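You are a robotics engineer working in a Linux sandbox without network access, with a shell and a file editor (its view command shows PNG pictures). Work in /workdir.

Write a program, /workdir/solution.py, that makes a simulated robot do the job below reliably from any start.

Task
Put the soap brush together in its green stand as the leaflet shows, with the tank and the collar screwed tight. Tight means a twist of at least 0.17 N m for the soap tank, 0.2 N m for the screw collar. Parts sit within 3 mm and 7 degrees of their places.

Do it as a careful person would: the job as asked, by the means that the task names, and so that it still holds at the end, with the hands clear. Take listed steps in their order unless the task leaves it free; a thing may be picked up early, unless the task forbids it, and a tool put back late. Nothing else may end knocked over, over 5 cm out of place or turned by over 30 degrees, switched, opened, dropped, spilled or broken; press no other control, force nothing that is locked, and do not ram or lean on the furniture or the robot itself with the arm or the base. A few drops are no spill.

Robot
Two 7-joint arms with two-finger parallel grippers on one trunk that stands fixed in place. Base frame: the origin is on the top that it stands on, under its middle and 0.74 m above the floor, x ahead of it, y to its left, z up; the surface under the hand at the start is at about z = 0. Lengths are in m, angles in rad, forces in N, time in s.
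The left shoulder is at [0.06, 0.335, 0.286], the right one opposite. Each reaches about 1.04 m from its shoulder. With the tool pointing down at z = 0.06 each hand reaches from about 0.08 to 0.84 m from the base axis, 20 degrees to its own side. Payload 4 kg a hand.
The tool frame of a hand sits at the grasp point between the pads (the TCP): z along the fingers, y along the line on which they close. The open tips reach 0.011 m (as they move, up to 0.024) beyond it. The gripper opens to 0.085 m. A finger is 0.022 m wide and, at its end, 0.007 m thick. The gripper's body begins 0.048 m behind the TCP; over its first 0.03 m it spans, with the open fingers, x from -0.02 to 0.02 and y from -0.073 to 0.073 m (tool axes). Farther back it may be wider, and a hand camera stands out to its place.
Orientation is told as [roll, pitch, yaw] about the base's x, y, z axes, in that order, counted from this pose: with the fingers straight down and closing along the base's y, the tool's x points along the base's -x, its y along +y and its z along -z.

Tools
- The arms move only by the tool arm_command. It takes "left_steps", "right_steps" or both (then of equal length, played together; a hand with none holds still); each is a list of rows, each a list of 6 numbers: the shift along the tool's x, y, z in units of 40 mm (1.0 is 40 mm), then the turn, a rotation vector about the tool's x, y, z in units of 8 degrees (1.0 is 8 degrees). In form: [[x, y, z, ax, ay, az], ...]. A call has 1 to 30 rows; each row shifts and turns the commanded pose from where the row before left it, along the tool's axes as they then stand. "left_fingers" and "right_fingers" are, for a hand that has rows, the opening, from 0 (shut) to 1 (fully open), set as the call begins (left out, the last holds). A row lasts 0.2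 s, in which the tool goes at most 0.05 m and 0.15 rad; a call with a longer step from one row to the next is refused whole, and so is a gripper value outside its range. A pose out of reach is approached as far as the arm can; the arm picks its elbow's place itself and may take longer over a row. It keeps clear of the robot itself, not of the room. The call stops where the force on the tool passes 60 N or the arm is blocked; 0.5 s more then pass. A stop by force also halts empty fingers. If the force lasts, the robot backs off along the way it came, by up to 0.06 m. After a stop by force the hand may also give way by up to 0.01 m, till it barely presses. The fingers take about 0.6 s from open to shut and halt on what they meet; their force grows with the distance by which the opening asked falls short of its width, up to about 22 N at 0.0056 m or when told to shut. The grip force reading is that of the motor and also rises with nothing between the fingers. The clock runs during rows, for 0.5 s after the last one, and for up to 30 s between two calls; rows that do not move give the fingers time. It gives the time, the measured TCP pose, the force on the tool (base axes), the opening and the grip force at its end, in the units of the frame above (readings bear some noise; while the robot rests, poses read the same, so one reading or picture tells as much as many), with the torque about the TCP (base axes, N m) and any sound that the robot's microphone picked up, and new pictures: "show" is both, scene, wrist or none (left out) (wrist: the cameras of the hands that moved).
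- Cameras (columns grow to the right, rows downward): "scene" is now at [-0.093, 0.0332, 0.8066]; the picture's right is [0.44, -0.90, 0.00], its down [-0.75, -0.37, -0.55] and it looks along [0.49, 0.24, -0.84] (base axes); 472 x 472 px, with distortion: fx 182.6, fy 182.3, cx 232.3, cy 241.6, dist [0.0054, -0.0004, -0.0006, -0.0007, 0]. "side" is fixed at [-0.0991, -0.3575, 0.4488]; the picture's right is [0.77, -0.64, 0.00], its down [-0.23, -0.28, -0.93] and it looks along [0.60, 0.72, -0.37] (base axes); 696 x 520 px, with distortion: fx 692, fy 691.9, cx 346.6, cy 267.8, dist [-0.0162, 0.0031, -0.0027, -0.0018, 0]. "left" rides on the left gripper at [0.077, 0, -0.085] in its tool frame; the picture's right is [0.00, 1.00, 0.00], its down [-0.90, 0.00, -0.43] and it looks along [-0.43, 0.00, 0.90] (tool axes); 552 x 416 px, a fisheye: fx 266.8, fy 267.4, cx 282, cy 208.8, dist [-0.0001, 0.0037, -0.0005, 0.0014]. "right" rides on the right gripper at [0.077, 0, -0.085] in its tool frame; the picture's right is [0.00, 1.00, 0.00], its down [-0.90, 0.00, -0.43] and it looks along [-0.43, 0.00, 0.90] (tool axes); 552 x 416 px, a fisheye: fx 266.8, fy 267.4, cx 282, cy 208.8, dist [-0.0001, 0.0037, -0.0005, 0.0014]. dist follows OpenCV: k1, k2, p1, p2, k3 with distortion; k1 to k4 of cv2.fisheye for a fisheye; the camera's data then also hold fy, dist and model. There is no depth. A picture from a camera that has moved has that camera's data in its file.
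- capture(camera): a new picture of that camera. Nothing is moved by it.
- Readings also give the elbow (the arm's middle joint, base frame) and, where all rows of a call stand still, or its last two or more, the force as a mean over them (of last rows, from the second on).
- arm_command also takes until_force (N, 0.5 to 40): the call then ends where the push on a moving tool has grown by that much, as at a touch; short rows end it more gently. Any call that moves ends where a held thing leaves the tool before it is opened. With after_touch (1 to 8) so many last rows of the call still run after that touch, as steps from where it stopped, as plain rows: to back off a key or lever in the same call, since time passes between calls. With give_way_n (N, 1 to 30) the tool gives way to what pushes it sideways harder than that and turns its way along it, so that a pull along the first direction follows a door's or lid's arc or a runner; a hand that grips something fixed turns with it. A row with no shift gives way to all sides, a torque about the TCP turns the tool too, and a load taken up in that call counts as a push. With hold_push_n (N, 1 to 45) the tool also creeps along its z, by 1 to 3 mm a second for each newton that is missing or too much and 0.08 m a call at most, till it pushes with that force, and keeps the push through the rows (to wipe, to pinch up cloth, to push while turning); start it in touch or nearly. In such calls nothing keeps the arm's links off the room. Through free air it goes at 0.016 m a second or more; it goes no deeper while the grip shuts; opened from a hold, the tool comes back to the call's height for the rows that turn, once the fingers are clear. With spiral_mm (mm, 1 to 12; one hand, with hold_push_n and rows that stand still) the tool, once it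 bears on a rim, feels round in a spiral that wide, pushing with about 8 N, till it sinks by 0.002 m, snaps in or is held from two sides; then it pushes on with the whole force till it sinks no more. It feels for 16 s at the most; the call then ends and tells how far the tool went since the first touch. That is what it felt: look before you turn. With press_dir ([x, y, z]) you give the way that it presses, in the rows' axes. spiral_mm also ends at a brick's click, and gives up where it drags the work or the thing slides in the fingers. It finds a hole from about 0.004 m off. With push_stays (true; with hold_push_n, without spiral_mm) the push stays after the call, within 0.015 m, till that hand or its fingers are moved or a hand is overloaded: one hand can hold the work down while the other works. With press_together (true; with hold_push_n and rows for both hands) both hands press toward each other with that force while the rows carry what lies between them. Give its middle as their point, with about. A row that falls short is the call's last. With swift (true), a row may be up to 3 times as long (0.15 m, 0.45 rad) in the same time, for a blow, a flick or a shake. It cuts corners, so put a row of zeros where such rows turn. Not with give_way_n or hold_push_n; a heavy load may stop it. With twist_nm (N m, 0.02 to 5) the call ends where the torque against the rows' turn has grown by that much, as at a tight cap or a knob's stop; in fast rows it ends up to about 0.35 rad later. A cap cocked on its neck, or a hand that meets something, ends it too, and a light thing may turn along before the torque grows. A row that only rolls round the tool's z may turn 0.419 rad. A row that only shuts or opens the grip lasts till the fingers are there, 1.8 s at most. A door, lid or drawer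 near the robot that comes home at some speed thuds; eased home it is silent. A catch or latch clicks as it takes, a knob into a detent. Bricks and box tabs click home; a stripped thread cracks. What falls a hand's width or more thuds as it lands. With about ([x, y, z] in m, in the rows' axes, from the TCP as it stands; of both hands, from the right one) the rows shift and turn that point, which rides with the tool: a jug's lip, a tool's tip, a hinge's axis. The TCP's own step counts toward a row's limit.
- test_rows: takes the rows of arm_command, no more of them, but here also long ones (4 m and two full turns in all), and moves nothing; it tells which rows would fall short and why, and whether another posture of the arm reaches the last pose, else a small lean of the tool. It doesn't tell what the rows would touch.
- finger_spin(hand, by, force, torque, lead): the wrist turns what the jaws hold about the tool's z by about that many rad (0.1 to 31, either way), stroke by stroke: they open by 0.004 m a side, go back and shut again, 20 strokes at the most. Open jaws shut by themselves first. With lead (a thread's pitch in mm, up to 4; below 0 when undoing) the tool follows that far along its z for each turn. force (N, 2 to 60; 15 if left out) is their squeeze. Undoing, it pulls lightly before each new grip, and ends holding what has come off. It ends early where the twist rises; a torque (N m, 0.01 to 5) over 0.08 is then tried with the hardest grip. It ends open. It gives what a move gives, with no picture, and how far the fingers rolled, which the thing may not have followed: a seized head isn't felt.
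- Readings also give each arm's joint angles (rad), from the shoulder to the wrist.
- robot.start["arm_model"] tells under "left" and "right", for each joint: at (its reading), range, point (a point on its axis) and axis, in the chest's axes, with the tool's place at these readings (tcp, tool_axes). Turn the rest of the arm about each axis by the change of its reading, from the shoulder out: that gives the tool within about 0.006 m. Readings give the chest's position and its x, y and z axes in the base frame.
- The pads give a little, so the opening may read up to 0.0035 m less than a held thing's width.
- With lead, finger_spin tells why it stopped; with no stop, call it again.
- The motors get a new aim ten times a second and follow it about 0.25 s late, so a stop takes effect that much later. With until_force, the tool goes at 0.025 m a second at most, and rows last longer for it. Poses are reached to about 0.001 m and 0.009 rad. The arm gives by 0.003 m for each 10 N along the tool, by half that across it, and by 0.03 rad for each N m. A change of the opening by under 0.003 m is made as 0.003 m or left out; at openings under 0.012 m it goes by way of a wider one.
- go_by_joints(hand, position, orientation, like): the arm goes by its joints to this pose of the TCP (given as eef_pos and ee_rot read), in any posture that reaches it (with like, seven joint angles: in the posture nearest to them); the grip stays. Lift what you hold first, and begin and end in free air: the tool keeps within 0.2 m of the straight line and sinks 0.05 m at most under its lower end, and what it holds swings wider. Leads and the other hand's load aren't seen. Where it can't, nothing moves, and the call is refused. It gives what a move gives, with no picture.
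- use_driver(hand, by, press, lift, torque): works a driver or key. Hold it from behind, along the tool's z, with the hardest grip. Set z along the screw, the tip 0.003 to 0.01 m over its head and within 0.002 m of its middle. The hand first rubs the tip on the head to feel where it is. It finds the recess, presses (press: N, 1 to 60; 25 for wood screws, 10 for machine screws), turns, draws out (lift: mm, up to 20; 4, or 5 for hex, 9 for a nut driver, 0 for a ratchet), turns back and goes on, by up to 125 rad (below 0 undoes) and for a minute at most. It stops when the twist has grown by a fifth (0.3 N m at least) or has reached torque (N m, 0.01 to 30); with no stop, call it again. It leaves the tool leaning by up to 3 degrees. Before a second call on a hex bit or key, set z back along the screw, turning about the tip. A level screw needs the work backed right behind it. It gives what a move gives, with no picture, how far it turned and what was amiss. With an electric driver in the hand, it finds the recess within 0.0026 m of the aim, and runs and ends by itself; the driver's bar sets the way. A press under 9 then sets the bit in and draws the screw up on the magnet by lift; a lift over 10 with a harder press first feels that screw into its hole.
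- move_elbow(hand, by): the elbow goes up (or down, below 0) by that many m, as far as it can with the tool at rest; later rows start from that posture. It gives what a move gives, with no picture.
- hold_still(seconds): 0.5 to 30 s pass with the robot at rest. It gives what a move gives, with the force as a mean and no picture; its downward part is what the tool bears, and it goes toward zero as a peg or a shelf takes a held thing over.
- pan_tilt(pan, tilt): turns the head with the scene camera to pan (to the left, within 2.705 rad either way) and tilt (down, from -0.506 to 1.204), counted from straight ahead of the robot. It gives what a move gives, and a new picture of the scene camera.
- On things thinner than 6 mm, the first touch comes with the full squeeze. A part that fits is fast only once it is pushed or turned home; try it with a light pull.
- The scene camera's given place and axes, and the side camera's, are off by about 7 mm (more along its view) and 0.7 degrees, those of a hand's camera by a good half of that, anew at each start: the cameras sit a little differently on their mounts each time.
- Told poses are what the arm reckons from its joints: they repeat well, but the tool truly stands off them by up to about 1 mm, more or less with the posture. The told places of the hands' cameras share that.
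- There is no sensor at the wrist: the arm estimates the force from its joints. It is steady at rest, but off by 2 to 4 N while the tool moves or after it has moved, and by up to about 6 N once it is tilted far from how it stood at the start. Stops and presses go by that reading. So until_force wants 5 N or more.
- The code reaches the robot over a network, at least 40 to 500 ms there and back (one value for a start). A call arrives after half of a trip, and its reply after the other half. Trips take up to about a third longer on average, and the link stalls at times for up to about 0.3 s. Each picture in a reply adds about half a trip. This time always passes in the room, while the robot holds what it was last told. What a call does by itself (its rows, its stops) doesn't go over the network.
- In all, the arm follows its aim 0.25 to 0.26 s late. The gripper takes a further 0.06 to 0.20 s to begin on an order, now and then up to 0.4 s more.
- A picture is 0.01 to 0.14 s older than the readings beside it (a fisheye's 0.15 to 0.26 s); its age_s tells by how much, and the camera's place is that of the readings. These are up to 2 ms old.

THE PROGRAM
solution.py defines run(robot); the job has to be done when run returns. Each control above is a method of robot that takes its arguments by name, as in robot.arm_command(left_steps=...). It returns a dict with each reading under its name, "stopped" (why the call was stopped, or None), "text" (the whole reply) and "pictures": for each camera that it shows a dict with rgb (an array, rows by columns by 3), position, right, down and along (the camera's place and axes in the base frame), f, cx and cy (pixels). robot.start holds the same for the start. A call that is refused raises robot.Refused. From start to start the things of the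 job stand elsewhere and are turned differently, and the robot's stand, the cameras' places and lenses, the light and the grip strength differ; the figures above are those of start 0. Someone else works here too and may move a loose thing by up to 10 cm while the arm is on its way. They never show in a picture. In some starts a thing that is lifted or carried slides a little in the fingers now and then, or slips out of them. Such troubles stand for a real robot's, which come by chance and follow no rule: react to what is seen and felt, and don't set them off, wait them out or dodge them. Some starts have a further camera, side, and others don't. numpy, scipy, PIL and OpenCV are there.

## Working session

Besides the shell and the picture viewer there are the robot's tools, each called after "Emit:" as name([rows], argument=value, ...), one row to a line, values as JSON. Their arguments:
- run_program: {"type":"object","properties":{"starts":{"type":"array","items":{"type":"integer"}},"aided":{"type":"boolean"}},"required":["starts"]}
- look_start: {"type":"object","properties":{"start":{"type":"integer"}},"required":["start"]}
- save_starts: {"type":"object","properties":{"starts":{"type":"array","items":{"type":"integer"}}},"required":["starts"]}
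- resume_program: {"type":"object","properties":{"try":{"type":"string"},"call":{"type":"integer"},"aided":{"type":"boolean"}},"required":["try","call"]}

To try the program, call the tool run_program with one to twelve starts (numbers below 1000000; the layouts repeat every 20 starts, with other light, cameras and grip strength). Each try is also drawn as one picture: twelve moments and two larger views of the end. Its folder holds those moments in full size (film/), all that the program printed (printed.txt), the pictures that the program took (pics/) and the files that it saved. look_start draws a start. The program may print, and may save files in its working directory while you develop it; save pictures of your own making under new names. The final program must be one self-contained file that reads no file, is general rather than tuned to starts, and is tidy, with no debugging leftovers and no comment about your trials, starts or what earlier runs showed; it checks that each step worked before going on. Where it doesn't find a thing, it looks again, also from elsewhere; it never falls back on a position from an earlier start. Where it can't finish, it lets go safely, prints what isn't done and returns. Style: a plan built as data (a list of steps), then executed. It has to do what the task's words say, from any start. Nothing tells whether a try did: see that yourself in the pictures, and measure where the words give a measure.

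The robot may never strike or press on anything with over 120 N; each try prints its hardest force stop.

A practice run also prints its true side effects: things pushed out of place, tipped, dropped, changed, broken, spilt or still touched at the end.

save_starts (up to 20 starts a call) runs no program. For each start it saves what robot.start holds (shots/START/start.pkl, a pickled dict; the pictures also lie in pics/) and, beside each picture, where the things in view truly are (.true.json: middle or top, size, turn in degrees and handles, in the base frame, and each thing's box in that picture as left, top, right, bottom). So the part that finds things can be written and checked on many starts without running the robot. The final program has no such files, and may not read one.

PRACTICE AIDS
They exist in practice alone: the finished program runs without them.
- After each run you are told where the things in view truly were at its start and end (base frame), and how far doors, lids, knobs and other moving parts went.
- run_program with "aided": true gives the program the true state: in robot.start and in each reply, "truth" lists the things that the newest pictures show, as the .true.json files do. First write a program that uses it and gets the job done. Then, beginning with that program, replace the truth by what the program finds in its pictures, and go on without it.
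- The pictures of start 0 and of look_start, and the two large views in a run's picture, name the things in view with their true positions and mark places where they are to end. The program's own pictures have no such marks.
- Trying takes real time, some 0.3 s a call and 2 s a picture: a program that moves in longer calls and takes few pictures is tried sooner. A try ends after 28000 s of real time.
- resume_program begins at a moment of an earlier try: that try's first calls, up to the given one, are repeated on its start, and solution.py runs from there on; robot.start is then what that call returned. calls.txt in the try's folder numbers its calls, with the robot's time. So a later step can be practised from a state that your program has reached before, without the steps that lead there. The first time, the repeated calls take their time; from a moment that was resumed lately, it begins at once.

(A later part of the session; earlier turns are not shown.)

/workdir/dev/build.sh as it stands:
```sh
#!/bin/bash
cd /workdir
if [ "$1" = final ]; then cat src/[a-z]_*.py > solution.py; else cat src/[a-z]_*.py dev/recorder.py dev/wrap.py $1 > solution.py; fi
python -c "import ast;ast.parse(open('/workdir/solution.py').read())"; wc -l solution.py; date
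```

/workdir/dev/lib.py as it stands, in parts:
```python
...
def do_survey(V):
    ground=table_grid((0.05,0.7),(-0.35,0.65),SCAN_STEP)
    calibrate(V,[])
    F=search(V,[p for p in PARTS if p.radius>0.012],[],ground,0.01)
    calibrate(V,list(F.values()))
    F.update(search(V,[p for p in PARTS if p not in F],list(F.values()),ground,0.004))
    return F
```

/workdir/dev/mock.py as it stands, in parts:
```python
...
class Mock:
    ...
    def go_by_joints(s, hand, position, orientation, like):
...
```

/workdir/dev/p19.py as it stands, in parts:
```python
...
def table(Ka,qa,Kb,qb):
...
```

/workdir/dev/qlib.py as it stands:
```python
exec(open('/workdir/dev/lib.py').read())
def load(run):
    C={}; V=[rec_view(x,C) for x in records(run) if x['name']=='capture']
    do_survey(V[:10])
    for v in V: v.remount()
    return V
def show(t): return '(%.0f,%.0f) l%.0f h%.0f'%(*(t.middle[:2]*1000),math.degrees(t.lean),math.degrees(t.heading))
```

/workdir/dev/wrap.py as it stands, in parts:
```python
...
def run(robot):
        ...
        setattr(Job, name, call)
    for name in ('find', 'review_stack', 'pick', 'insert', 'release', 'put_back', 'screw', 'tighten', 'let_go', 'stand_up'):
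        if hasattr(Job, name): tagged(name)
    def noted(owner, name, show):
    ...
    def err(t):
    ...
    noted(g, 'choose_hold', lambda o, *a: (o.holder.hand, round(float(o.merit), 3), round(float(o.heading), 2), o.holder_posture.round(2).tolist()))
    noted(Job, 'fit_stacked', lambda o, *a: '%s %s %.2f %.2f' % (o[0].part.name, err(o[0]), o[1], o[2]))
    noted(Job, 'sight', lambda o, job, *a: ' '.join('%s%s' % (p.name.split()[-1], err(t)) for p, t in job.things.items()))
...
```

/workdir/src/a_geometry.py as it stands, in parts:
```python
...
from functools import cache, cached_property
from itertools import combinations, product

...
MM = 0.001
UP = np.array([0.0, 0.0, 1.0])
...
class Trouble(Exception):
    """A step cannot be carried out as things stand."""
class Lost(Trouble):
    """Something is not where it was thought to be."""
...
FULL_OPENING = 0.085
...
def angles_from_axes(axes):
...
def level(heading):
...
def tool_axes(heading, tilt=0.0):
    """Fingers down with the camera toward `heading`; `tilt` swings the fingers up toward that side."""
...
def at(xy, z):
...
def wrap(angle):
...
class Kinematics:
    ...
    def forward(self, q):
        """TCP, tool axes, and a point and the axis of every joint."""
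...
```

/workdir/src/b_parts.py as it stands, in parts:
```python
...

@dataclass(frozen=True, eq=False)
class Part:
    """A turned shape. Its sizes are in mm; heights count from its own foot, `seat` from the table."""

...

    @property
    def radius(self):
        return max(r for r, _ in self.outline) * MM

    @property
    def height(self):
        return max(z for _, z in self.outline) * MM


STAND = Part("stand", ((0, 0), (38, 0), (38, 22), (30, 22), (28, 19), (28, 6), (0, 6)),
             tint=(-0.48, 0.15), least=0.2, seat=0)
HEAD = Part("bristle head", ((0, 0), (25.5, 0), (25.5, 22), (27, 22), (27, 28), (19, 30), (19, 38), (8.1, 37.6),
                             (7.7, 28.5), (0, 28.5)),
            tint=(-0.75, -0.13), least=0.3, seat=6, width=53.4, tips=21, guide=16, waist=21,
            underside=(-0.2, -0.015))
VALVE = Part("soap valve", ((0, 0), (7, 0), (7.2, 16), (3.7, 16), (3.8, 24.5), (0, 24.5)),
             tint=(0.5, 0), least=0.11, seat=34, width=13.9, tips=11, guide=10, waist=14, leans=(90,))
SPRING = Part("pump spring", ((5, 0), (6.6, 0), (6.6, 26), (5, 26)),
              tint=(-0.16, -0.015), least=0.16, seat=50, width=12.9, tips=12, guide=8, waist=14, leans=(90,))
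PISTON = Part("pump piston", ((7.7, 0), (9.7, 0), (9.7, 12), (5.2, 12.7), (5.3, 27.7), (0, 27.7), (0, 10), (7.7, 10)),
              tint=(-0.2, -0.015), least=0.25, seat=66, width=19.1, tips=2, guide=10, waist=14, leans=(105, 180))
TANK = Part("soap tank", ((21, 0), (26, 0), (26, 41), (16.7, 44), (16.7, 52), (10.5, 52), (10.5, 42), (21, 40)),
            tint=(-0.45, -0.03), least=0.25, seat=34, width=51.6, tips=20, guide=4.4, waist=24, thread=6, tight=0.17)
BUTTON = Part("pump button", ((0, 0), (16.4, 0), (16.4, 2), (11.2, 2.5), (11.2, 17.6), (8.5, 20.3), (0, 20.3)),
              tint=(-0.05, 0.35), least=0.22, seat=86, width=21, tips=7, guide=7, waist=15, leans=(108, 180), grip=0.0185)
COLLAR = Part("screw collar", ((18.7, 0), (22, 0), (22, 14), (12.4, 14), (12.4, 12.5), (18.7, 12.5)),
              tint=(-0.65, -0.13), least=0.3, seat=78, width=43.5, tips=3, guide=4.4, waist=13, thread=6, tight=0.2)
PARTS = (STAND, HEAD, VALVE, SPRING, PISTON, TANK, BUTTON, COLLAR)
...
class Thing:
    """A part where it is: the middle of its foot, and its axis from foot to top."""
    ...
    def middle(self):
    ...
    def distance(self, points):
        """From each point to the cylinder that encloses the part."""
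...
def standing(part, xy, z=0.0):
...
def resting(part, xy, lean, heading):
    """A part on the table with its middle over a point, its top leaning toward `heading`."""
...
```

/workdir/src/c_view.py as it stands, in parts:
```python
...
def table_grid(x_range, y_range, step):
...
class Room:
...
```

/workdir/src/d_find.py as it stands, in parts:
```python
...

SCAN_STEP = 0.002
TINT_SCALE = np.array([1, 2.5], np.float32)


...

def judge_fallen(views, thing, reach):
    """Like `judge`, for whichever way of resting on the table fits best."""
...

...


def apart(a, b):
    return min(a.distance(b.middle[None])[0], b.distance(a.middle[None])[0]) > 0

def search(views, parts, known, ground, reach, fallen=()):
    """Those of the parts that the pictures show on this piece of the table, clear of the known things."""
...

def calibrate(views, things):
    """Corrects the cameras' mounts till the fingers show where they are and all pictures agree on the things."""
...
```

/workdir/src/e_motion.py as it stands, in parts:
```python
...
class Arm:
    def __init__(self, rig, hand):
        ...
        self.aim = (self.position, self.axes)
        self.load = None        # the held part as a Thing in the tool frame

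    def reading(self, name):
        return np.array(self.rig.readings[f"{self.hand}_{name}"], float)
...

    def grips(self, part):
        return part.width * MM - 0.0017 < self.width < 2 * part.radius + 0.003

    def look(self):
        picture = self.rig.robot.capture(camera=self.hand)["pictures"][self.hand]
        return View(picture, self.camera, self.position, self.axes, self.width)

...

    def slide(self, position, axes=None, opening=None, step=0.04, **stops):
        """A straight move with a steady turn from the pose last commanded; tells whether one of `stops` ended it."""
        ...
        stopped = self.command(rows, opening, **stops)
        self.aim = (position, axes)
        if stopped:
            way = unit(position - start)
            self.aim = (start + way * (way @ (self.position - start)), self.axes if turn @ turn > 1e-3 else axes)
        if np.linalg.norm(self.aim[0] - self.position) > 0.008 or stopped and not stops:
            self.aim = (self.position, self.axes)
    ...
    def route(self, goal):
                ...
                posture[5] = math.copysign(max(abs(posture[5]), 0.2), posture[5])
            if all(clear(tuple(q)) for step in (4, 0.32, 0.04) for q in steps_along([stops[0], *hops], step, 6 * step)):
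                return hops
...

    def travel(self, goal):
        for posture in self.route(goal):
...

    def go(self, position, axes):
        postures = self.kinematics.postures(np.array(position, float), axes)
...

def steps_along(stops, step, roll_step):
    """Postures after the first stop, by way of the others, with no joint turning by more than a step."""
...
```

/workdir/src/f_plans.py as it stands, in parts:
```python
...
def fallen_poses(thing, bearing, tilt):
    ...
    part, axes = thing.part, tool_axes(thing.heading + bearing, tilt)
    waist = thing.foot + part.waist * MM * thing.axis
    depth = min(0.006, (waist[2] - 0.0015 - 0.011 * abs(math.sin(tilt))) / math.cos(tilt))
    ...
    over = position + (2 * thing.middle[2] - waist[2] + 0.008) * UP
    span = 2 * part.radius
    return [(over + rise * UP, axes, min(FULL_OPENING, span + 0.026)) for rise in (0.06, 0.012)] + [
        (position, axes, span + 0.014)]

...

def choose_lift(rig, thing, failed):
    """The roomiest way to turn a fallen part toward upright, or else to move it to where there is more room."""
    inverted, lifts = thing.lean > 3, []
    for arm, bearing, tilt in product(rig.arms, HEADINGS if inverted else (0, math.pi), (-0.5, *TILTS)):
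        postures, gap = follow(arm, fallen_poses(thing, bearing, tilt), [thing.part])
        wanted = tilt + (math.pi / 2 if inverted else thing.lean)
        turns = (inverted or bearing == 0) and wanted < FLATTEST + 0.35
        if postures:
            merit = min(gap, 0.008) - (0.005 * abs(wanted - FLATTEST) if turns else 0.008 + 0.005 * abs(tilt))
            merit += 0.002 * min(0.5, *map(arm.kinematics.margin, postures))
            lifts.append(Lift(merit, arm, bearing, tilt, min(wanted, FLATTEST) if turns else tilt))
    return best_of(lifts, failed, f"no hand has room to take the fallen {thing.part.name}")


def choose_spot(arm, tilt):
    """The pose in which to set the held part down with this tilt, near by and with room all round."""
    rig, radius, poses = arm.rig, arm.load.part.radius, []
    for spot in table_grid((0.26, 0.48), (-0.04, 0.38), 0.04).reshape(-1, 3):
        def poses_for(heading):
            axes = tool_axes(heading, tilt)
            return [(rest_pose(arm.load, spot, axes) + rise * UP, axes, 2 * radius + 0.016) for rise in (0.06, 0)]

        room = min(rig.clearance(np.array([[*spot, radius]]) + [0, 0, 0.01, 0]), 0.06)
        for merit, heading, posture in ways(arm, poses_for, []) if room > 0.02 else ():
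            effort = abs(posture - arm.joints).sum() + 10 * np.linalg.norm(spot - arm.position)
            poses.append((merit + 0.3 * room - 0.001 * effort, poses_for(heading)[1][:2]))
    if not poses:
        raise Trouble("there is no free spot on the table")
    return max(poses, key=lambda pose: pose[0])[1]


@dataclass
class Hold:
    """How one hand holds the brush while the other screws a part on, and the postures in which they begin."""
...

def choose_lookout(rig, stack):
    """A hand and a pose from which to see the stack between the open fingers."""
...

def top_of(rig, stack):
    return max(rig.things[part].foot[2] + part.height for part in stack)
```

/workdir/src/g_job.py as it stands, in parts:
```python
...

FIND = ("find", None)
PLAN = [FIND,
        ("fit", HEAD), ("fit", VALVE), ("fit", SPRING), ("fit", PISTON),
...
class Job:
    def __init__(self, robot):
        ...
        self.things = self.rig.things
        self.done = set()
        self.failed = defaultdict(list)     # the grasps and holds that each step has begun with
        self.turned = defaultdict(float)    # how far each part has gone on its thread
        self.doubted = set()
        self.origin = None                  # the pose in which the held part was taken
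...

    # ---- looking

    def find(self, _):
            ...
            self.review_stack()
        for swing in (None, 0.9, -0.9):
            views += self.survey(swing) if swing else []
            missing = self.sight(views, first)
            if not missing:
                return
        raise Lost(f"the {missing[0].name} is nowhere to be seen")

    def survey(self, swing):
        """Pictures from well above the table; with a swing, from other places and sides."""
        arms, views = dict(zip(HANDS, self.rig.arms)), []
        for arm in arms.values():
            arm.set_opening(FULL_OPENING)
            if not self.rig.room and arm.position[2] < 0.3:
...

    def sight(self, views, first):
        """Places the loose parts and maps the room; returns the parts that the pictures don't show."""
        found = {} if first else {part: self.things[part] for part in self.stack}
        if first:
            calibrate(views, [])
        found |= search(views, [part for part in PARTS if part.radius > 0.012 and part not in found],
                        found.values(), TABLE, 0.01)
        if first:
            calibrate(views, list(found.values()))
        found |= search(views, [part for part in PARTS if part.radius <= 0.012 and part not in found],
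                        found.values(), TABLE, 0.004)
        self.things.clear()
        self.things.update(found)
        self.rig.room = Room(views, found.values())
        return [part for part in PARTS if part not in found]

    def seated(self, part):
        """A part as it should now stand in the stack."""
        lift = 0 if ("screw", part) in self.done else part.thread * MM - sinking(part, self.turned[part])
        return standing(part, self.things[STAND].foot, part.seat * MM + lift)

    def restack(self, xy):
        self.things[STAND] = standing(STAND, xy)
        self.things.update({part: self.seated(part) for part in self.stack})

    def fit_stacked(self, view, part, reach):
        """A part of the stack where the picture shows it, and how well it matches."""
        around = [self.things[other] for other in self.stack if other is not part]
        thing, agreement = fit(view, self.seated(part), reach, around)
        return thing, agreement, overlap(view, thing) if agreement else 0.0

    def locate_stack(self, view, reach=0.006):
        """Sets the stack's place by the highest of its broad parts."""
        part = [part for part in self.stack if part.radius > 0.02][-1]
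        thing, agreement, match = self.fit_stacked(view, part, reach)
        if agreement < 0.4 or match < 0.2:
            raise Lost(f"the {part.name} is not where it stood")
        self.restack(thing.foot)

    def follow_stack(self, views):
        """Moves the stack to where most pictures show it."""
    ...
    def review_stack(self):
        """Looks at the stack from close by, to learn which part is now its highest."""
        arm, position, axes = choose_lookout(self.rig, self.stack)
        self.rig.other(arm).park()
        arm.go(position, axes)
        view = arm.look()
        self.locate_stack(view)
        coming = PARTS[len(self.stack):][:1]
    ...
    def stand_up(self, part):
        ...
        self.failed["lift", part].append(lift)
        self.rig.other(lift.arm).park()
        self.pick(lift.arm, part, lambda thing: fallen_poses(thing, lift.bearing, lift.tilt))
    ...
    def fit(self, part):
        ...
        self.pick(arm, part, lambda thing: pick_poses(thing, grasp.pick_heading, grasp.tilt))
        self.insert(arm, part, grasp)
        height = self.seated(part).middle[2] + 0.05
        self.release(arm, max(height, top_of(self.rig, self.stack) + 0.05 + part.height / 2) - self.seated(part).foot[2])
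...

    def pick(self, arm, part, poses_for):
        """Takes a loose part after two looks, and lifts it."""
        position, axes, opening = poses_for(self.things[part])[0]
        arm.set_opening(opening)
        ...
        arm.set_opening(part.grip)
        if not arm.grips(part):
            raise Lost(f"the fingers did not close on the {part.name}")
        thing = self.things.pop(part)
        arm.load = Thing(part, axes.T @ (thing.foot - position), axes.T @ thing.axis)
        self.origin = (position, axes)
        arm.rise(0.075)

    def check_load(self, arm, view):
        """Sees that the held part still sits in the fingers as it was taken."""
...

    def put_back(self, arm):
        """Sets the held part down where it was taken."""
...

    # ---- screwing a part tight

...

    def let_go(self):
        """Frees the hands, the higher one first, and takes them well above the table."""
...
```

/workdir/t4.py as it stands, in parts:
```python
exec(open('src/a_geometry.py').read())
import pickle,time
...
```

View /workdir/dev/out.png

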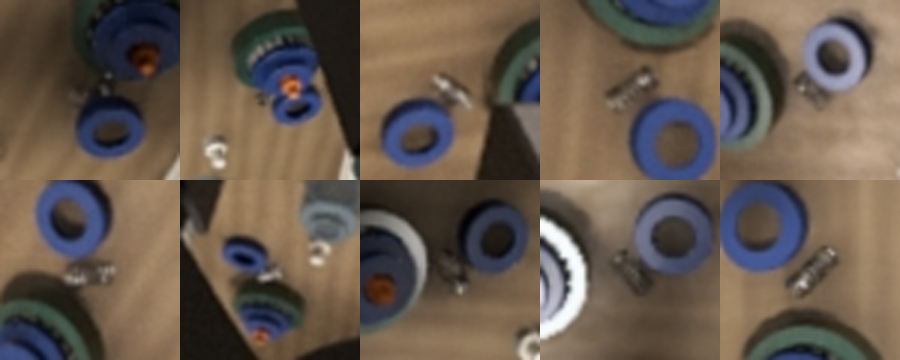

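```bash
cd /workdir && python - <<'E'
def sub(f,a,b):
    s=open(f).read(); assert s.count(a)==1,(f,a,s.count(a)); open(f,'w').write(s.replace(a,b))
def between(f,a,b,new):
    s=open(f).read(); i=s.index(a); j=s.index(b,i) if b else len(s); open(f,'w').write(s[:i]+new+s[j:])
sub('src/a_geometry.py','import combinations, product','import combinations, pairwise, product')
f='src/d_find.py'
between(f,'def search(','def calibrate','''def candidates(views, part, known, ground, fallen):
    """Those of the `blobs` that are clear of the known things."""
    return [(score, place) for score, place in blobs(views, part, ground, fallen)
            if all(apart(standing(part, place), other) for other in known)]


def search(views, parts, known, reach):
    """Those of the parts that the pictures show standing on the table."""
    options = []
    for part in parts:
        judged = [(*judge(views, standing(part, place), reach), score)
                  for score, place in candidates(views, part, known, TABLE, False)[:4]]
        options.append([(thing, merit * score) for thing, merit, score in judged] + [(None, part.least)])
    choices = (choice for choice in product(*options)
               if all(apart(a, b) for a, b in combinations([thing for thing, _ in choice if thing], 2)))
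    return {thing.part: thing for thing, _ in max(choices, key=lambda choice: sum(m for _, m in choice)) if thing}


def search_near(views, part, known, point):
    """The part, upright or fallen, if close pictures show it round a point of the table."""
    ground = table_grid(*np.add.outer(point[:2], [-0.09, 0.09]), SCAN_STEP)
    judged = [(*judge_fallen(views, standing(part, place)), score)
              for score, place in candidates(views, part, known, ground, True)[:4]]
    options = [(thing, merit * score) for thing, merit, score in judged if all(apart(thing, other) for other in known)]
    return max(options + [(None, 0.6 * part.least)], key=lambda option: option[1])[0]


''')
between(f,'def judge_fallen','def apart','''def judge_fallen(views, thing):
    """Like `judge`, for whichever way of resting on the table fits best."""
    def best(poses, reach):
        judged = (judge(views, resting(thing.part, thing.middle, *pose), reach) for pose in poses)
        return max(judged, key=lambda option: option[1])

    poses = [(lean, heading) for lean in np.radians([0, *thing.part.leans])
             for heading in np.arange(12 if 0 < lean < 3 else 1) * math.pi / 6]
    for reach in (0.012, 0.005):
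        thing, merit = best(poses, reach)
    for step in (0.18, 0.06) if thing.lies else ():
        thing, merit = best([(thing.lean, thing.heading + turn) for turn in (-step, 0, step)], 0.003)
    return thing, merit


''')
sub(f,'SCAN_STEP = 0.002\n','SCAN_STEP = 0.002\nTABLE = table_grid((0.05, 0.7), (-0.35, 0.65), SCAN_STEP)\n')

f='src/e_motion.py'
between(f,'    def slide(self','        self.aim = (position, axes)\n        if stopped','''    def slide(self, position, axes=None, opening=None, step=0.04, via=(), **stops):
        """A straight move with a steady turn from the pose last commanded; tells whether one of `stops` ended it."""
        start, start_axes = self.aim
        axes = start_axes if axes is None else axes
        rows = [row for ends in pairwise([self.aim, *via, (position, axes)]) for row in rows_between(*ends, step)]
        stopped = self.command(rows, opening, **stops)
''')
sub(f,'''            self.aim = (start + way * (way @ (self.position - start)), self.axes if turn @ turn > 1e-3 else axes)''',
'''            self.aim = (start + way * (way @ (self.position - start)),
                        axes if np.allclose(axes, start_axes, atol=0.03) else self.axes)''')
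between(f,'    def travel(self','    def go(self','''    def hop(self, posture):
        tcp, axes, _, _ = self.kinematics.forward(posture)
        self.rig.readings = self.rig.robot.go_by_joints(
            hand=self.hand, position=tcp.tolist(), orientation=angles_from_axes(axes).tolist(), like=posture.tolist())
        self.aim = (self.position, self.axes) if self.rig.readings["stopped"] else (tcp, axes)
        if self.rig.readings["stopped"]:
            raise Trouble(f"the {self.hand} arm was {self.rig.readings['stopped']}")

    def travel(self, goal):
        """Goes to a posture by a clear way; with a load, at a gentle pace where the wrist allows it."""
        for _ in range(4):
            stops = [self.joints, *self.route(goal)]
            if self.load and len(stops) > 1 and min(posture[5] for posture in stops) > 0.5:
                *via, end = (self.kinematics.forward(posture)[:2] for posture in steps_along(stops, 0.15, 0.8))
                self.slide(*end, step=0.022, via=via)
                return
            try:
                for leg in pairwise(stops):
                    self.hop(leg[1])
                return
            except self.rig.robot.Refused:
                self.refused.append(leg)
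        raise Trouble(f"the {self.hand} arm is refused every way")

''')
sub(f,'''            if all(clear(tuple(q)) for step''','''            legs = pairwise([stops[0], *hops])
            if any(np.allclose(leg, refused, atol=0.25) for leg, refused in product(legs, self.refused)):
                continue
            if all(clear(tuple(q)) for step''')
sub(f,'''        self.load = None        # the held part as a Thing in the tool frame
''','''        self.load = None        # the held part as a Thing in the tool frame
        self.refused = []       # the hops, from posture to posture, that the robot would not make
''')
sub(f,'''        return part.width * MM - 0.0017 < self.width < 2 * part.radius + 0.003''','''        return min(part.width * MM, part.height if self.endwise else 1) - 0.0017 < self.width < part.span + 0.003''') if False else None
sub(f,'''def steps_along(''','''def rows_between(start, goal, step):
    """Rows for a straight move with a steady turn from one pose to another."""
    (position, axes), (goal_position, goal_axes) = start, goal
    turn = Rotation.from_matrix(axes.T @ goal_axes).as_rotvec()
    count = max(1, math.ceil(np.linalg.norm(goal_position - position) / step), math.ceil(np.linalg.norm(turn) / 0.14))
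    shifts = np.diff(np.linspace(position, goal_position, count + 1).round(4), axis=0)      # the arm aims in 0.1 mm
    return [np.r_[Rotation.from_rotvec(-turn * k / count).apply(shift @ axes) / ROW_SHIFT, turn / count / ROW_TURN]
            for k, shift in enumerate(shifts)]


def steps_along(''')
E
python --version
```

```text
Python 3.13.15
```

```bash
cd /workdir && cat > dev/ed.py <<'E'
def sub(f,a,b):
    s=open(f).read(); assert s.count(a)==1,(f,a,s.count(a)); open(f,'w').write(s.replace(a,b))
def between(f,a,b,new):
    s=open(f).read(); i=s.index(a); j=s.index(b,i) if b else len(s); open(f,'w').write(s[:i]+new+s[j:])
E
python - <<'E'
exec(open('/workdir/dev/ed.py').read())
f='src/b_parts.py'
sub(f,'''        return max(z for _, z in self.outline) * MM
''','''        return max(z for _, z in self.outline) * MM

    @property
    def size(self):
        """How high it reaches at most, however it rests."""
        return max(self.height, 2 * self.radius)
''')
f='src/e_motion.py'
between(f,'    def grips(self','    def look','''    def grips(self, part):
        if self.load and abs(self.load.axis[1]) > 0.7:      # by its ends
            return 0.7 * part.height < self.width < part.height + 0.004
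        return part.width * MM - 0.0017 < self.width < 2 * part.radius + 0.003

''')
f='src/f_plans.py'
between(f,'    waist = thing.foot + part.waist','    depth = ','''    waist, span = thing.foot + part.waist * MM * thing.axis, 2 * part.radius
    if abs(axes[:, 1] @ thing.axis) > 0.7:      # by its ends, the pads flush with one side
        waist, span = thing.middle + max(0.011 - part.radius, 0) * level(thing.heading + bearing), part.height
''')
sub(f,'''    span = 2 * part.radius
    return [(over + rise * UP, axes, min(FULL_OPENING, span + 0.026)) for rise in (0.06, 0.012)] + [
        (position, axes, span + 0.014)]''','''    opening = min(FULL_OPENING, span + 0.026)
    return [(over + 0.06 * UP, axes, opening), (over + 0.012 * UP, axes, opening), (position, axes, span + 0.014)]''')
between(f,'def choose_lift','@dataclass\nclass Hold','''def choose_lift(rig, thing, failed):
    """The roomiest way to turn a fallen part toward upright, or else to move it to where there is more room."""
    lifts = []
    for arm, bearing, tilt in product(rig.arms, HEADINGS[::6 if thing.lies else 1], (-0.5, *TILTS)):
        postures, gap = follow(arm, fallen_poses(thing, bearing, tilt), [thing.part])
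        wanted = tilt + (thing.lean if thing.lies else math.pi / 2)
        turns = wanted < FLATTEST + 0.35 and not (thing.lies and bearing)
        if postures:
            merit = min(gap, 0.008) - (0.005 * abs(wanted - FLATTEST) if turns else 0.007 + 0.005 * abs(tilt))
            merit += 0.002 * min(0.5, *map(arm.kinematics.margin, postures)) - 0.0005 * arm.parked
            lifts.append(Lift(merit, arm, bearing, tilt, min(wanted, FLATTEST) if turns else tilt))
    return best_of(lifts, failed, f"no hand has room to take the fallen {thing.part.name}")


def choose_spot(arm, tilt):
    """The pose in which to set the held part down with this tilt, near by and with room all round."""
    rig, size, poses = arm.rig, arm.load.part.size, []
    for spot in table_grid((0.22, 0.5), (-0.08, 0.42), 0.04).reshape(-1, 3):
        def poses_for(heading):
            axes = tool_axes(heading, tilt)
            return [(rest_pose(arm.load, spot, axes) + rise * UP, axes, size + 0.016) for rise in (0.06, 0)]

        room = min(rig.clearance(np.array([[*at(spot, 0.01), size / 2]])), 0.06)
        for merit, heading, posture in ways(arm, poses_for, []) if room > 0.025 else ():
            effort = abs(posture - arm.joints)[:6].sum() + 0.2 * abs(posture[6] - arm.joints[6]) + 3 * (posture[5] < 0.6)
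            if merit > 0.003:
                poses.append((merit + 0.3 * room - 0.003 * effort, poses_for(heading)[1][:2]))
    if not poses:
        raise Trouble("there is no free spot on the table")
    return max(poses, key=lambda pose: pose[0])[1]


''')
between(f,'def choose_lookout','def top_of','''def choose_lookouts(rig, lowest):
    """A hand and two poses, at or over a point, from which it looks straight down from different sides."""
    found = [(merit - 0.1 * rise - 0.0005 * (abs(posture[6] - arm.joints[6]) + 8 * arm.parked), arm, heading, rise)
             for arm, rise in product(rig.arms, (0, 0.04, 0.09)) for merit, heading, posture
             in ways(arm, lambda heading: [(lowest + rise * UP, tool_axes(heading), arm.width)], [])]
    pairs = [(a, b) for a, b in combinations(sorted(found, key=lambda way: -way[0]), 2)
             if a[1] is b[1] and abs(wrap(a[2] - b[2])) > 2]
    if not pairs:
        raise Trouble("a place is out of reach")
    pair = max(pairs, key=lambda pair: pair[0][0] + pair[1][0])
    return pair[0][1], [(lowest + rise * UP, tool_axes(heading)) for _, _, heading, rise in pair]


''')
f='src/g_job.py'
sub(f,'''FIND = ("find", None)
PLAN = [FIND,''','''LET_GO, FIND = ("let_go", None), ("find", None)
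PLAN = [LET_GO, FIND,''')
sub(f,'TABLE = table_grid((0.05, 0.7), (-0.35, 0.65), SCAN_STEP)\n','')
sub(f,'        self.done = set()\n','        self.done = {LET_GO}\n')
between(f,'        self.doubted = set()','    @property','''        self.handled = set()                # the parts that may have fallen over
        self.doubted = set()
        self.tilt = 0.0                     # with which the held part was taken

''')
between(f,'        for swing in (None','    def survey','''        for swing in (None, 0.9, -0.9):
            views += self.survey(swing) if swing else []
            self.sight(views, first)
            for part in [] if first else self.missing:
                self.seek(part, self.likely_places(views, part))
            if first or not self.missing:
                self.rig.room = Room(views, self.things.values())
            if not self.missing:
                return
        raise Lost(f"the {self.missing[0].name} is nowhere to be seen")

''')
sub(f,'''    # ---- looking
''','''    @property
    def missing(self):
        return [part for part in PARTS if part not in self.things]

    # ---- looking
''')
between(f,'    def sight(self','    def seated','''    def sight(self, views, first):
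        """Places the parts that have not been touched yet, the broad ones first."""
        for part in PARTS if first else set(PARTS) - set(self.stack):
            self.things.pop(part, None)
        parts = [part for part in self.missing if part not in self.handled]
        if first:
            calibrate(views, [])
        self.things |= search(views, [part for part in parts if part.radius > 0.012], self.things.values(), 0.01)
        if first:
            calibrate(views, list(self.things.values()))
        self.things |= search(views, [part for part in parts if part.radius <= 0.012], self.things.values(), 0.004)

    def likely_places(self, views, part):
        """Where the pictures show something like the part, above all where the table was bare before."""
        def promise(blob):
            return blob[0] * (1 if self.rig.room.distance(at(blob[1], 0.004)[None])[0] > 0.004 else 0.4)

        blobs = sorted(candidates(views, part, self.things.values(), TABLE, True), key=promise, reverse=True)
        return [place for _, place in blobs[:3]]

    def seek(self, part, places):
        """Looks at one place after another from close by, till it sees where and how the part rests."""
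        self.handled.add(part)
        for place in places:
            self.things[part], views = standing(part, place), []
            try:
                arm, poses = choose_lookouts(self.rig, at(place, part.size + 0.055))
                self.rig.other(arm).park()
                for pose in poses:
                    arm.go(*pose)
                    views.append(arm.look())
            except Trouble:
                continue
            finally:
                del self.things[part]
            if thing := search_near(views, part, self.things.values(), place):
                self.things[part] = thing
                return

''')
sub(f,'''        arm, position, axes = choose_lookout(self.rig, self.stack)
        self.rig.other(arm).park()
        arm.go(position, axes)
''','''        arm, poses = choose_lookouts(self.rig, at(self.things[STAND].foot, top_of(self.rig, self.stack) + 0.085))
        self.rig.other(arm).park()
        arm.go(*poses[0])
''')
between(f,'        self.rig.other(lift.arm).park()','        self.insert(arm','''        self.pick(lift.arm, part, lift.tilt, lambda thing: fallen_poses(thing, lift.bearing, lift.tilt))
        self.failed["lift", part].pop()
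        self.set_down(lift.arm, lift.end_tilt)

    def fit(self, part):
        for _ in range(4):
            if self.things[part].lean:
                self.stand_up(part)
        if self.things[part].lean:
            raise Trouble(f"the {part.name} does not stay upright")
        grasp = choose_grasp(self.rig, self.things[part], self.stack, self.failed["fit", part])
        self.failed["fit", part].append(grasp)
        arm = grasp.arm
        self.pick(arm, part, grasp.tilt, lambda thing: pick_poses(thing, grasp.pick_heading, grasp.tilt))
''')
between(f,'        height = self.seated(part).middle[2] + 0.05','        view = arm.look()\n        if part.radius','''        self.release(arm, 0.05 + part.height / 2 + max(top_of(self.rig, self.stack) - self.seated(part).foot[2], 0))
''')
between(f,'    def pick(self','        position, axes, opening = poses_for','''    def pick(self, arm, part, tilt, poses_for):
        """Takes a loose part after two looks, and lifts it."""
        self.rig.other(arm).park()
        self.handled.add(part)
''')
between(f,'        if not arm.grips(part):\n            raise Lost(f"the fingers did not close on the {part.name}")','        arm.rise(0.075)','''        thing = self.things.pop(part)
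        arm.load, self.tilt = Thing(part, axes.T @ (thing.foot - position), axes.T @ thing.axis), tilt
        if not arm.grips(part):
            arm.load = None
            raise Lost(f"the fingers did not close on the {part.name}")
''')
between(f,'    def put_back','    # ---- screwing','''    def set_down(self, arm, tilt):
        """Sets the held part on a free spot of the table, and sees how it has come to rest."""
        part, (position, axes) = arm.load.part, choose_spot(arm, tilt)
        place = position + axes @ arm.load.middle
        arm.go(position + 0.06 * UP, axes)
        arm.slide(position + 0.02 * UP)
        arm.slide(position - 0.004 * UP, step=0.0025, until_force=6)
        self.release(arm, part.size + 0.03)
        self.seek(part, [place])
        if part not in self.things:
            raise Lost(f"the {part.name} is not where it was set down")

''')
between(f,'    def let_go',None,'''    def let_go(self, _=None):
        """Frees the hands, the higher one first, and takes them well above the table."""
        for arm in sorted(self.rig.arms, key=lambda arm: -arm.position[2]):
            if arm.load and arm.width < arm.load.part.grip + 0.0008:
                arm.load = None
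            if arm.position[2] < 0.17:
                opening = None if arm.load else min(FULL_OPENING, arm.width + 0.014)
                arm.command([STILL], opening)
                arm.slide(at(arm.position, 0.17), until_force=20)
            if arm.load:
                self.set_down(arm, self.tilt)
            with suppress(Trouble):
                arm.park()
        if self.missing:
            self.done.discard(FIND)


def run(robot):
    job, setbacks = Job(robot), Counter()
    while (step := next((step for step in PLAN if step not in job.done), None)) and setbacks[step] < ATTEMPTS:
        verb, part = step
        try:
            getattr(job, verb)(part)
            job.done.add(step)
        except (Trouble, robot.Refused) as trouble:
            print(f"Setback: {trouble}.")
            setbacks[step] += 1
            job.done -= {LET_GO, FIND} if isinstance(trouble, Lost) else {LET_GO}
    with suppress(Trouble, robot.Refused):
        job.let_go()
    undone = [f"{verb} the {part.name}" for verb, part in PLAN if part and (verb, part) not in job.done]
    print(f"Not done: {', '.join(undone)}." if undone else "The brush is put together and screwed tight.")
''')
sub('dev/wrap.py',"'put_back', 'screw'","'set_down', 'seek', 'screw'")
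sub('dev/wrap.py',"    noted(Job, 'fit_stacked'","""    noted(g, 'choose_lift', lambda o, *a: (o.arm.hand, round(float(o.merit), 3), round(float(o.bearing), 2), o.tilt, round(float(o.end_tilt), 2)))
    noted(g, 'judge_fallen', lambda o, *a: '%s %s l%.0f h%.0f %.2f' % (o[0].part.name, err(o[0]), math.degrees(o[0].lean), math.degrees(o[0].heading), o[1]))
    noted(g, 'search_near', lambda o, *a: o and '%s l%.0f h%.0f' % (err(o), math.degrees(o.lean), math.degrees(o.heading)))
    noted(Job, 'fit_stacked'""")
sub('dev/lib.py',"""    ground=table_grid((0.05,0.7),(-0.35,0.65),SCAN_STEP)
""","")
sub('dev/lib.py',"[],ground,0.01)","[],0.01)")
sub('dev/lib.py',"list(F.values()),ground,0.004)","list(F.values()),0.004)")
E
cat > dev/q5.py <<'E'
exec(open("/workdir/dev/qlib.py").read())
V=load('032_start46'); N={v.n:v for v in V}
for p,ns,xy in ((HEAD,(208,210),(.313,-.057)),(VALVE,(222,224),(.3,.363)),(SPRING,(234,236),(.259,.131)),(SPRING,(234,264),(.259,.131)),(PISTON,(240,242),(.374,.158)),(TANK,(246,248),(.316,.194)),(BUTTON,(258,260),(.416,.079)),(COLLAR,(234,264),(.265,.097)),
                (HEAD,(417,419),(.342,0)),(PISTON,(447,449),(.38,.16)),(TANK,(460,462),(.3,.2)),(BUTTON,(473,475),(.26,-.04))):
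    t0=time.time(); t=search_near([N[n] for n in ns],p,[],np.array(xy)); dt=time.time()-t0
    print(p.name,t and show(t),'%.1fs'%dt, t and [(round(float(a),2),round(float(overlap(N[n],f)),2),np.round((f.middle-t.middle)[:2]*1000,1).tolist()) for n in ns for f,a in [fit(N[n],t,0.006)]])
E
python dev/q5.py; python dev/mock.py dev/rooms.pkl 0 2 11
```

```text
bristle head (314,-56) l90 h-147 0.4s [(0.67, 0.92, [-0.4, -0.1]), (0.7, 0.94, [0.4, 0.2])]
soap valve (301,363) l90 h117 0.2s [(0.51, 0.89, [-1.4, -0.6]), (0.58, 0.85, [1.5, 0.7])]
pump spring (258,131) l90 h50 0.3s [(0.42, 0.48, [-0.1, -0.2]), (0.36, 0.53, [0.1, 0.1])]
pump spring (258,130) l90 h50 0.4s [(0.42, 0.48, [-0.1, 0.4]), (0.39, 0.61, [0.2, -0.3])]
pump piston (374,159) l105 h-130 0.8s [(0.54, 0.88, [-0.1, -0.1]), (0.53, 0.75, [0.1, 0.1])]
soap tank (316,194) l90 h-120 0.9s [(0.65, 0.95, [0.1, 0.4]), (0.66, 0.95, [-0.1, -0.3])]
pump button (415,78) l108 h-177 0.3s [(0.73, 0.91, [0.5, -0.2]), (0.67, 0.91, [-0.5, 0.2])]
screw collar (265,96) l180 h0 0.4s [(0.72, 0.9, [0.5, 1.3]), (0.83, 0.87, [-0.4, -1.2])]
bristle head (342,0) l180 h0 0.7s [(0.47, 0.88, [0.2, -0.1]), (0.49, 0.77, [-0.4, 0.4])]
pump piston (382,161) l180 h0 0.5s [(0.7, 0.7, [0.2, 0.0]), (0.72, 0.79, [-0.2, 0.0])]
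soap tank (299,199) l180 h0 1.2s [(0.77, 0.94, [-0.2, 0.4]), (0.79, 0.94, [0.3, -0.4])]
pump button (265,-41) l180 h0 0.2s [(0.83, 0.94, [-0.3, 0.5]), (0.79, 0.94, [0.3, -0.6])]
The brush is put together and screwed tight.
0 t=635 calls 248 pics 44 cpu 4 r(0.20)11 l15 r(0.20)12 l14 l17 HOLD-r44/q3=0.0,q5=0.1,s1.1 hops6 l15 hops6 l17 HOLD-r47/q3=0.0,q5=0.1,s1.1
The brush is put together and screwed tight.
2 t=678 calls 281 pics 44 cpu 9 r15 r18 r17 r18 r18 HOLD-l29/q3=0.0,q5=2.6,s0.6 hops6 r16 hops7 r17 HOLD-l29/q3=0.0,q5=2.6,s0.6 hops6 hops6
The brush is put together and screwed tight.
11 t=716 calls 286 pics 44 cpu 8 r15 r17 r16 r17 r17 HOLD-l12/q3=0.0,q5=2.7,s0.6 hops9 r15 hops7 r17 HOLD-l10/q3=0.0,q5=2.7,s0.6 hops11 hops6
```

```bash
cd /workdir && cat > dev/lay.py <<'E'

def meddle(R):
    """lays the parts down (some on their heads) before the job begins"""
    global PLAN
    def lay(job, part):
        thing = job.things[part]; rig = job.rig
        if not thing.lean:
            opts = [(m, arm, h) for arm in rig.arms for m, h, q in ways(arm, lambda h: pick_poses(thing, h, -0.33), [part])]
            m, arm, h = max(opts, key=lambda o: o[0] - 0.002 * o[1].parked)
            poses = lambda t: pick_poses(t, h, -0.33)
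        elif thing.lies:
            opts = [(g, arm) for arm in rig.arms for q, g in [follow(arm, fallen_poses(thing, math.pi, -0.33), [part])] if q]
            if not opts: return
            m, arm = max(opts, key=lambda o: o[0]); poses = lambda t: fallen_poses(t, math.pi, -0.33)
        else: return
        if m < 0.002: return
        job.pick(arm, part, -0.33, poses); job.set_down(arm, FLATTEST)
    Job.lay = Job.flip = lay
    PLAN = PLAN[:2] + [('lay', p) for p in PARTS[1:]] + [('flip', p) for p in (BUTTON, COLLAR, PISTON)] + PLAN[2:]
E
dev/build.sh dev/lay.py
```

```text
1733 solution.py
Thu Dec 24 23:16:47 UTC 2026
```

Emit:
run_program(starts=[66,76], aided=true)

```text
start 66: the program ran to its end; ended at 4807 s after 1932 calls; force stops 0; side effects: none; picture: runs/033_start66/film.png
truly, at the start (base frame, m): brush stand middle [0.376, 0.261, 0.011], turned -146.0 degrees; bristle head middle [0.384, 0.135, 0.019], turned 70.0 degrees; soap valve middle [0.547, 0.413, 0.013], turned 152.0 degrees; pump spring middle [0.262, 0.09, 0.013], turned -19.0 degrees; pump piston middle [0.32, 0.063, 0.014], turned 144.0 degrees; pump button middle [0.4, 0.048, 0.01], turned 111.0 degrees; soap tank middle [0.15, 0.225, 0.026], turned 86.0 degrees; screw collar middle [0.252, 0.27, 0.007], turned 9.0 degrees; olive slice middle [0.411, 0.56, 0.021], turned -90.0 degrees; garlic dip middle [0.494, 0.595, 0.024], turned -90.0 degrees; salami slice middle [0.329, 0.56, 0.021], turned -90.0 degrees; serving board middle [0.429, 0.56, 0.005], turned -90.0 degrees; pesto dip middle [0.534, 0.525, 0.024], turned -90.0 degrees; caddy divider middle [0.328, -0.143, 0.081], turned 0.0 degrees; plate hoop middle [0.328, -0.173, 0.052], turned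 -90.0 degrees; leaflet middle [0.599, 0.14, 0.133], turned -86.0 degrees
truly, at the end (base frame, m): brush stand middle [0.376, 0.261, 0.011], turned -146.0 degrees; bristle head middle [0.305, 0.397, 0.027], turned 173.0 degrees; soap valve middle [0.219, 0.401, 0.007], turned 45.0 degrees; pump spring middle [0.22, 0.123, 0.006], turned 168.0 degrees; pump piston middle [0.224, -0.033, 0.009], turned -52.0 degrees; pump button middle [0.401, 0.064, 0.01], turned 112.0 degrees; soap tank middle [0.336, -0.04, 0.026], turned 36.0 degrees; screw collar middle [0.252, 0.27, 0.007], turned 9.0 degrees; plate hoop middle [0.328, -0.323, 0.052], turned -90.0 degrees; salami slice middle [0.329, 0.56, 0.021], turned -90.0 degrees; plate hoop middle [0.328, -0.293, 0.052], turned -90.0 degrees; drainer base middle [0.373, -0.525, 0.016], turned -90.0 degrees; olive slice middle [0.411, 0.56, 0.021], turned -90.0 degrees; plate hoop middle [0.328, -0.263, 0.052], turned -90.0 degrees; serving board middle [0.429, 0.56, 0.005], turned -90.0 degrees; garlic dip middle [0.494, 0.595, 0.024], turned -90.0 degrees
43 Setback: the bristle head is not where it was set down.
215 Setback: the right hand fell short of its aim (stopped in row 2 (right hand): the held thing left the tool; the commanded pose is now the measured one).
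447 Setback: the soap tank is nowhere to be seen.
726 Setback: the pump piston is nowhere to be seen.
950 Setback: the soap tank is nowhere to be seen.
1196 Setback: the soap tank is nowhere to be seen.
1428 Setback: the soap tank is nowhere to be seen.
1678 Setback: the soap tank is nowhere to be seen.
1926 Setback: the soap tank is nowhere to be seen.
1932 Not done: lay the pump button, lay the screw collar, flip the pump button, flip the screw collar, flip the pump piston, fit the bristle head, fit the soap valve, fit the pump spring, fit the pump piston, fit the soap tank, screw the soap tank, fit the pump button, fit the screw collar, screw the screw collar.
1932 t=4807 wall=4792

start 76: the program ran to its end; ended at 2880 s after 1199 calls; force stops 0; side effects: sb head on the floor; picture: runs/033_start76/film.png
truly, at the start (base frame, m): brush stand middle [0.428, 0.189, 0.011], turned -76.0 degrees; bristle head middle [0.276, 0.151, 0.019], turned -173.0 degrees; soap valve middle [0.338, 0.299, 0.013], turned -56.0 degrees; pump spring middle [0.311, 0.094, 0.013], turned -35.0 degrees; pump piston middle [0.391, 0.057, 0.014], turned -125.0 degrees; pump button middle [0.29, 0.031, 0.01], turned 69.0 degrees; soap tank middle [0.217, -0.028, 0.026], turned 97.0 degrees; screw collar middle [0.476, 0.032, 0.007], turned -117.0 degrees; caddy divider middle [0.328, -0.193, 0.081], turned 0.0 degrees; plate hoop middle [0.328, -0.223, 0.052], turned -90.0 degrees; pesto dip middle [0.534, 0.475, 0.024], turned -90.0 degrees; garlic dip middle [0.494, 0.545, 0.024], turned -90.0 degrees; olive slice middle [0.411, 0.51, 0.021], turned -90.0 degrees; plate hoop middle [0.328, -0.253, 0.052], turned -90.0 degrees; serving board middle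 [0.429, 0.51, 0.005], turned -90.0 degrees; leaflet middle [0.632, 0.12, 0.133], turned -90.0 degrees
truly, at the end (base frame, m): brush stand middle [0.428, 0.189, 0.011], turned -76.0 degrees; bristle head middle [0.222, 0.735, -0.721], turned -46.0 degrees; soap valve middle [0.338, 0.299, 0.013], turned -56.0 degrees; pump spring middle [0.311, 0.094, 0.013], turned -35.0 degrees; pump piston middle [0.391, 0.057, 0.014], turned -125.0 degrees; pump button middle [0.29, 0.031, 0.01], turned 69.0 degrees; soap tank middle [0.217, -0.028, 0.026], turned 97.0 degrees; screw collar middle [0.476, 0.032, 0.007], turned -117.0 degrees; plate hoop middle [0.328, -0.373, 0.052], turned -90.0 degrees; plate hoop middle [0.328, -0.343, 0.052], turned -90.0 degrees; plate hoop middle [0.328, -0.313, 0.052], turned -90.0 degrees; plate hoop middle [0.328, -0.283, 0.052], turned -90.0 degrees; salami slice middle [0.329, 0.51, 0.021], turned -90.0 degrees; drainer base middle [0.373, -0.575, 0.016], turned -90.0 degrees; olive slice middle [0.411, 0.51, 0.021], turned -90.0 degrees; plate hoop middle [0.328, -0.253, 0.052], turned -90.0 degrees
33 Setback: the bristle head is not where it stood.
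90 Setback: the bristle head is not where it was set down.
243 Setback: the bristle head is nowhere to be seen.
404 Setback: the bristle head is nowhere to be seen.
565 Setback: the bristle head is nowhere to be seen.
716 Setback: the bristle head is nowhere to be seen.
885 Setback: the bristle head is nowhere to be seen.
1038 Setback: the bristle head is nowhere to be seen.
1196 Setback: the bristle head is nowhere to be seen.
1199 Not done: lay the bristle head, lay the soap valve, lay the pump spring, lay the pump piston, lay the soap tank, lay the pump button, lay the screw collar, flip the pump button, flip the screw collar, flip the pump piston, fit the bristle head, fit the soap valve, fit the pump spring, fit the pump piston, fit the soap tank, screw the soap tank, fit the pump button, fit the screw collar, screw the screw collar.
1199 t=2880 wall=3105
```

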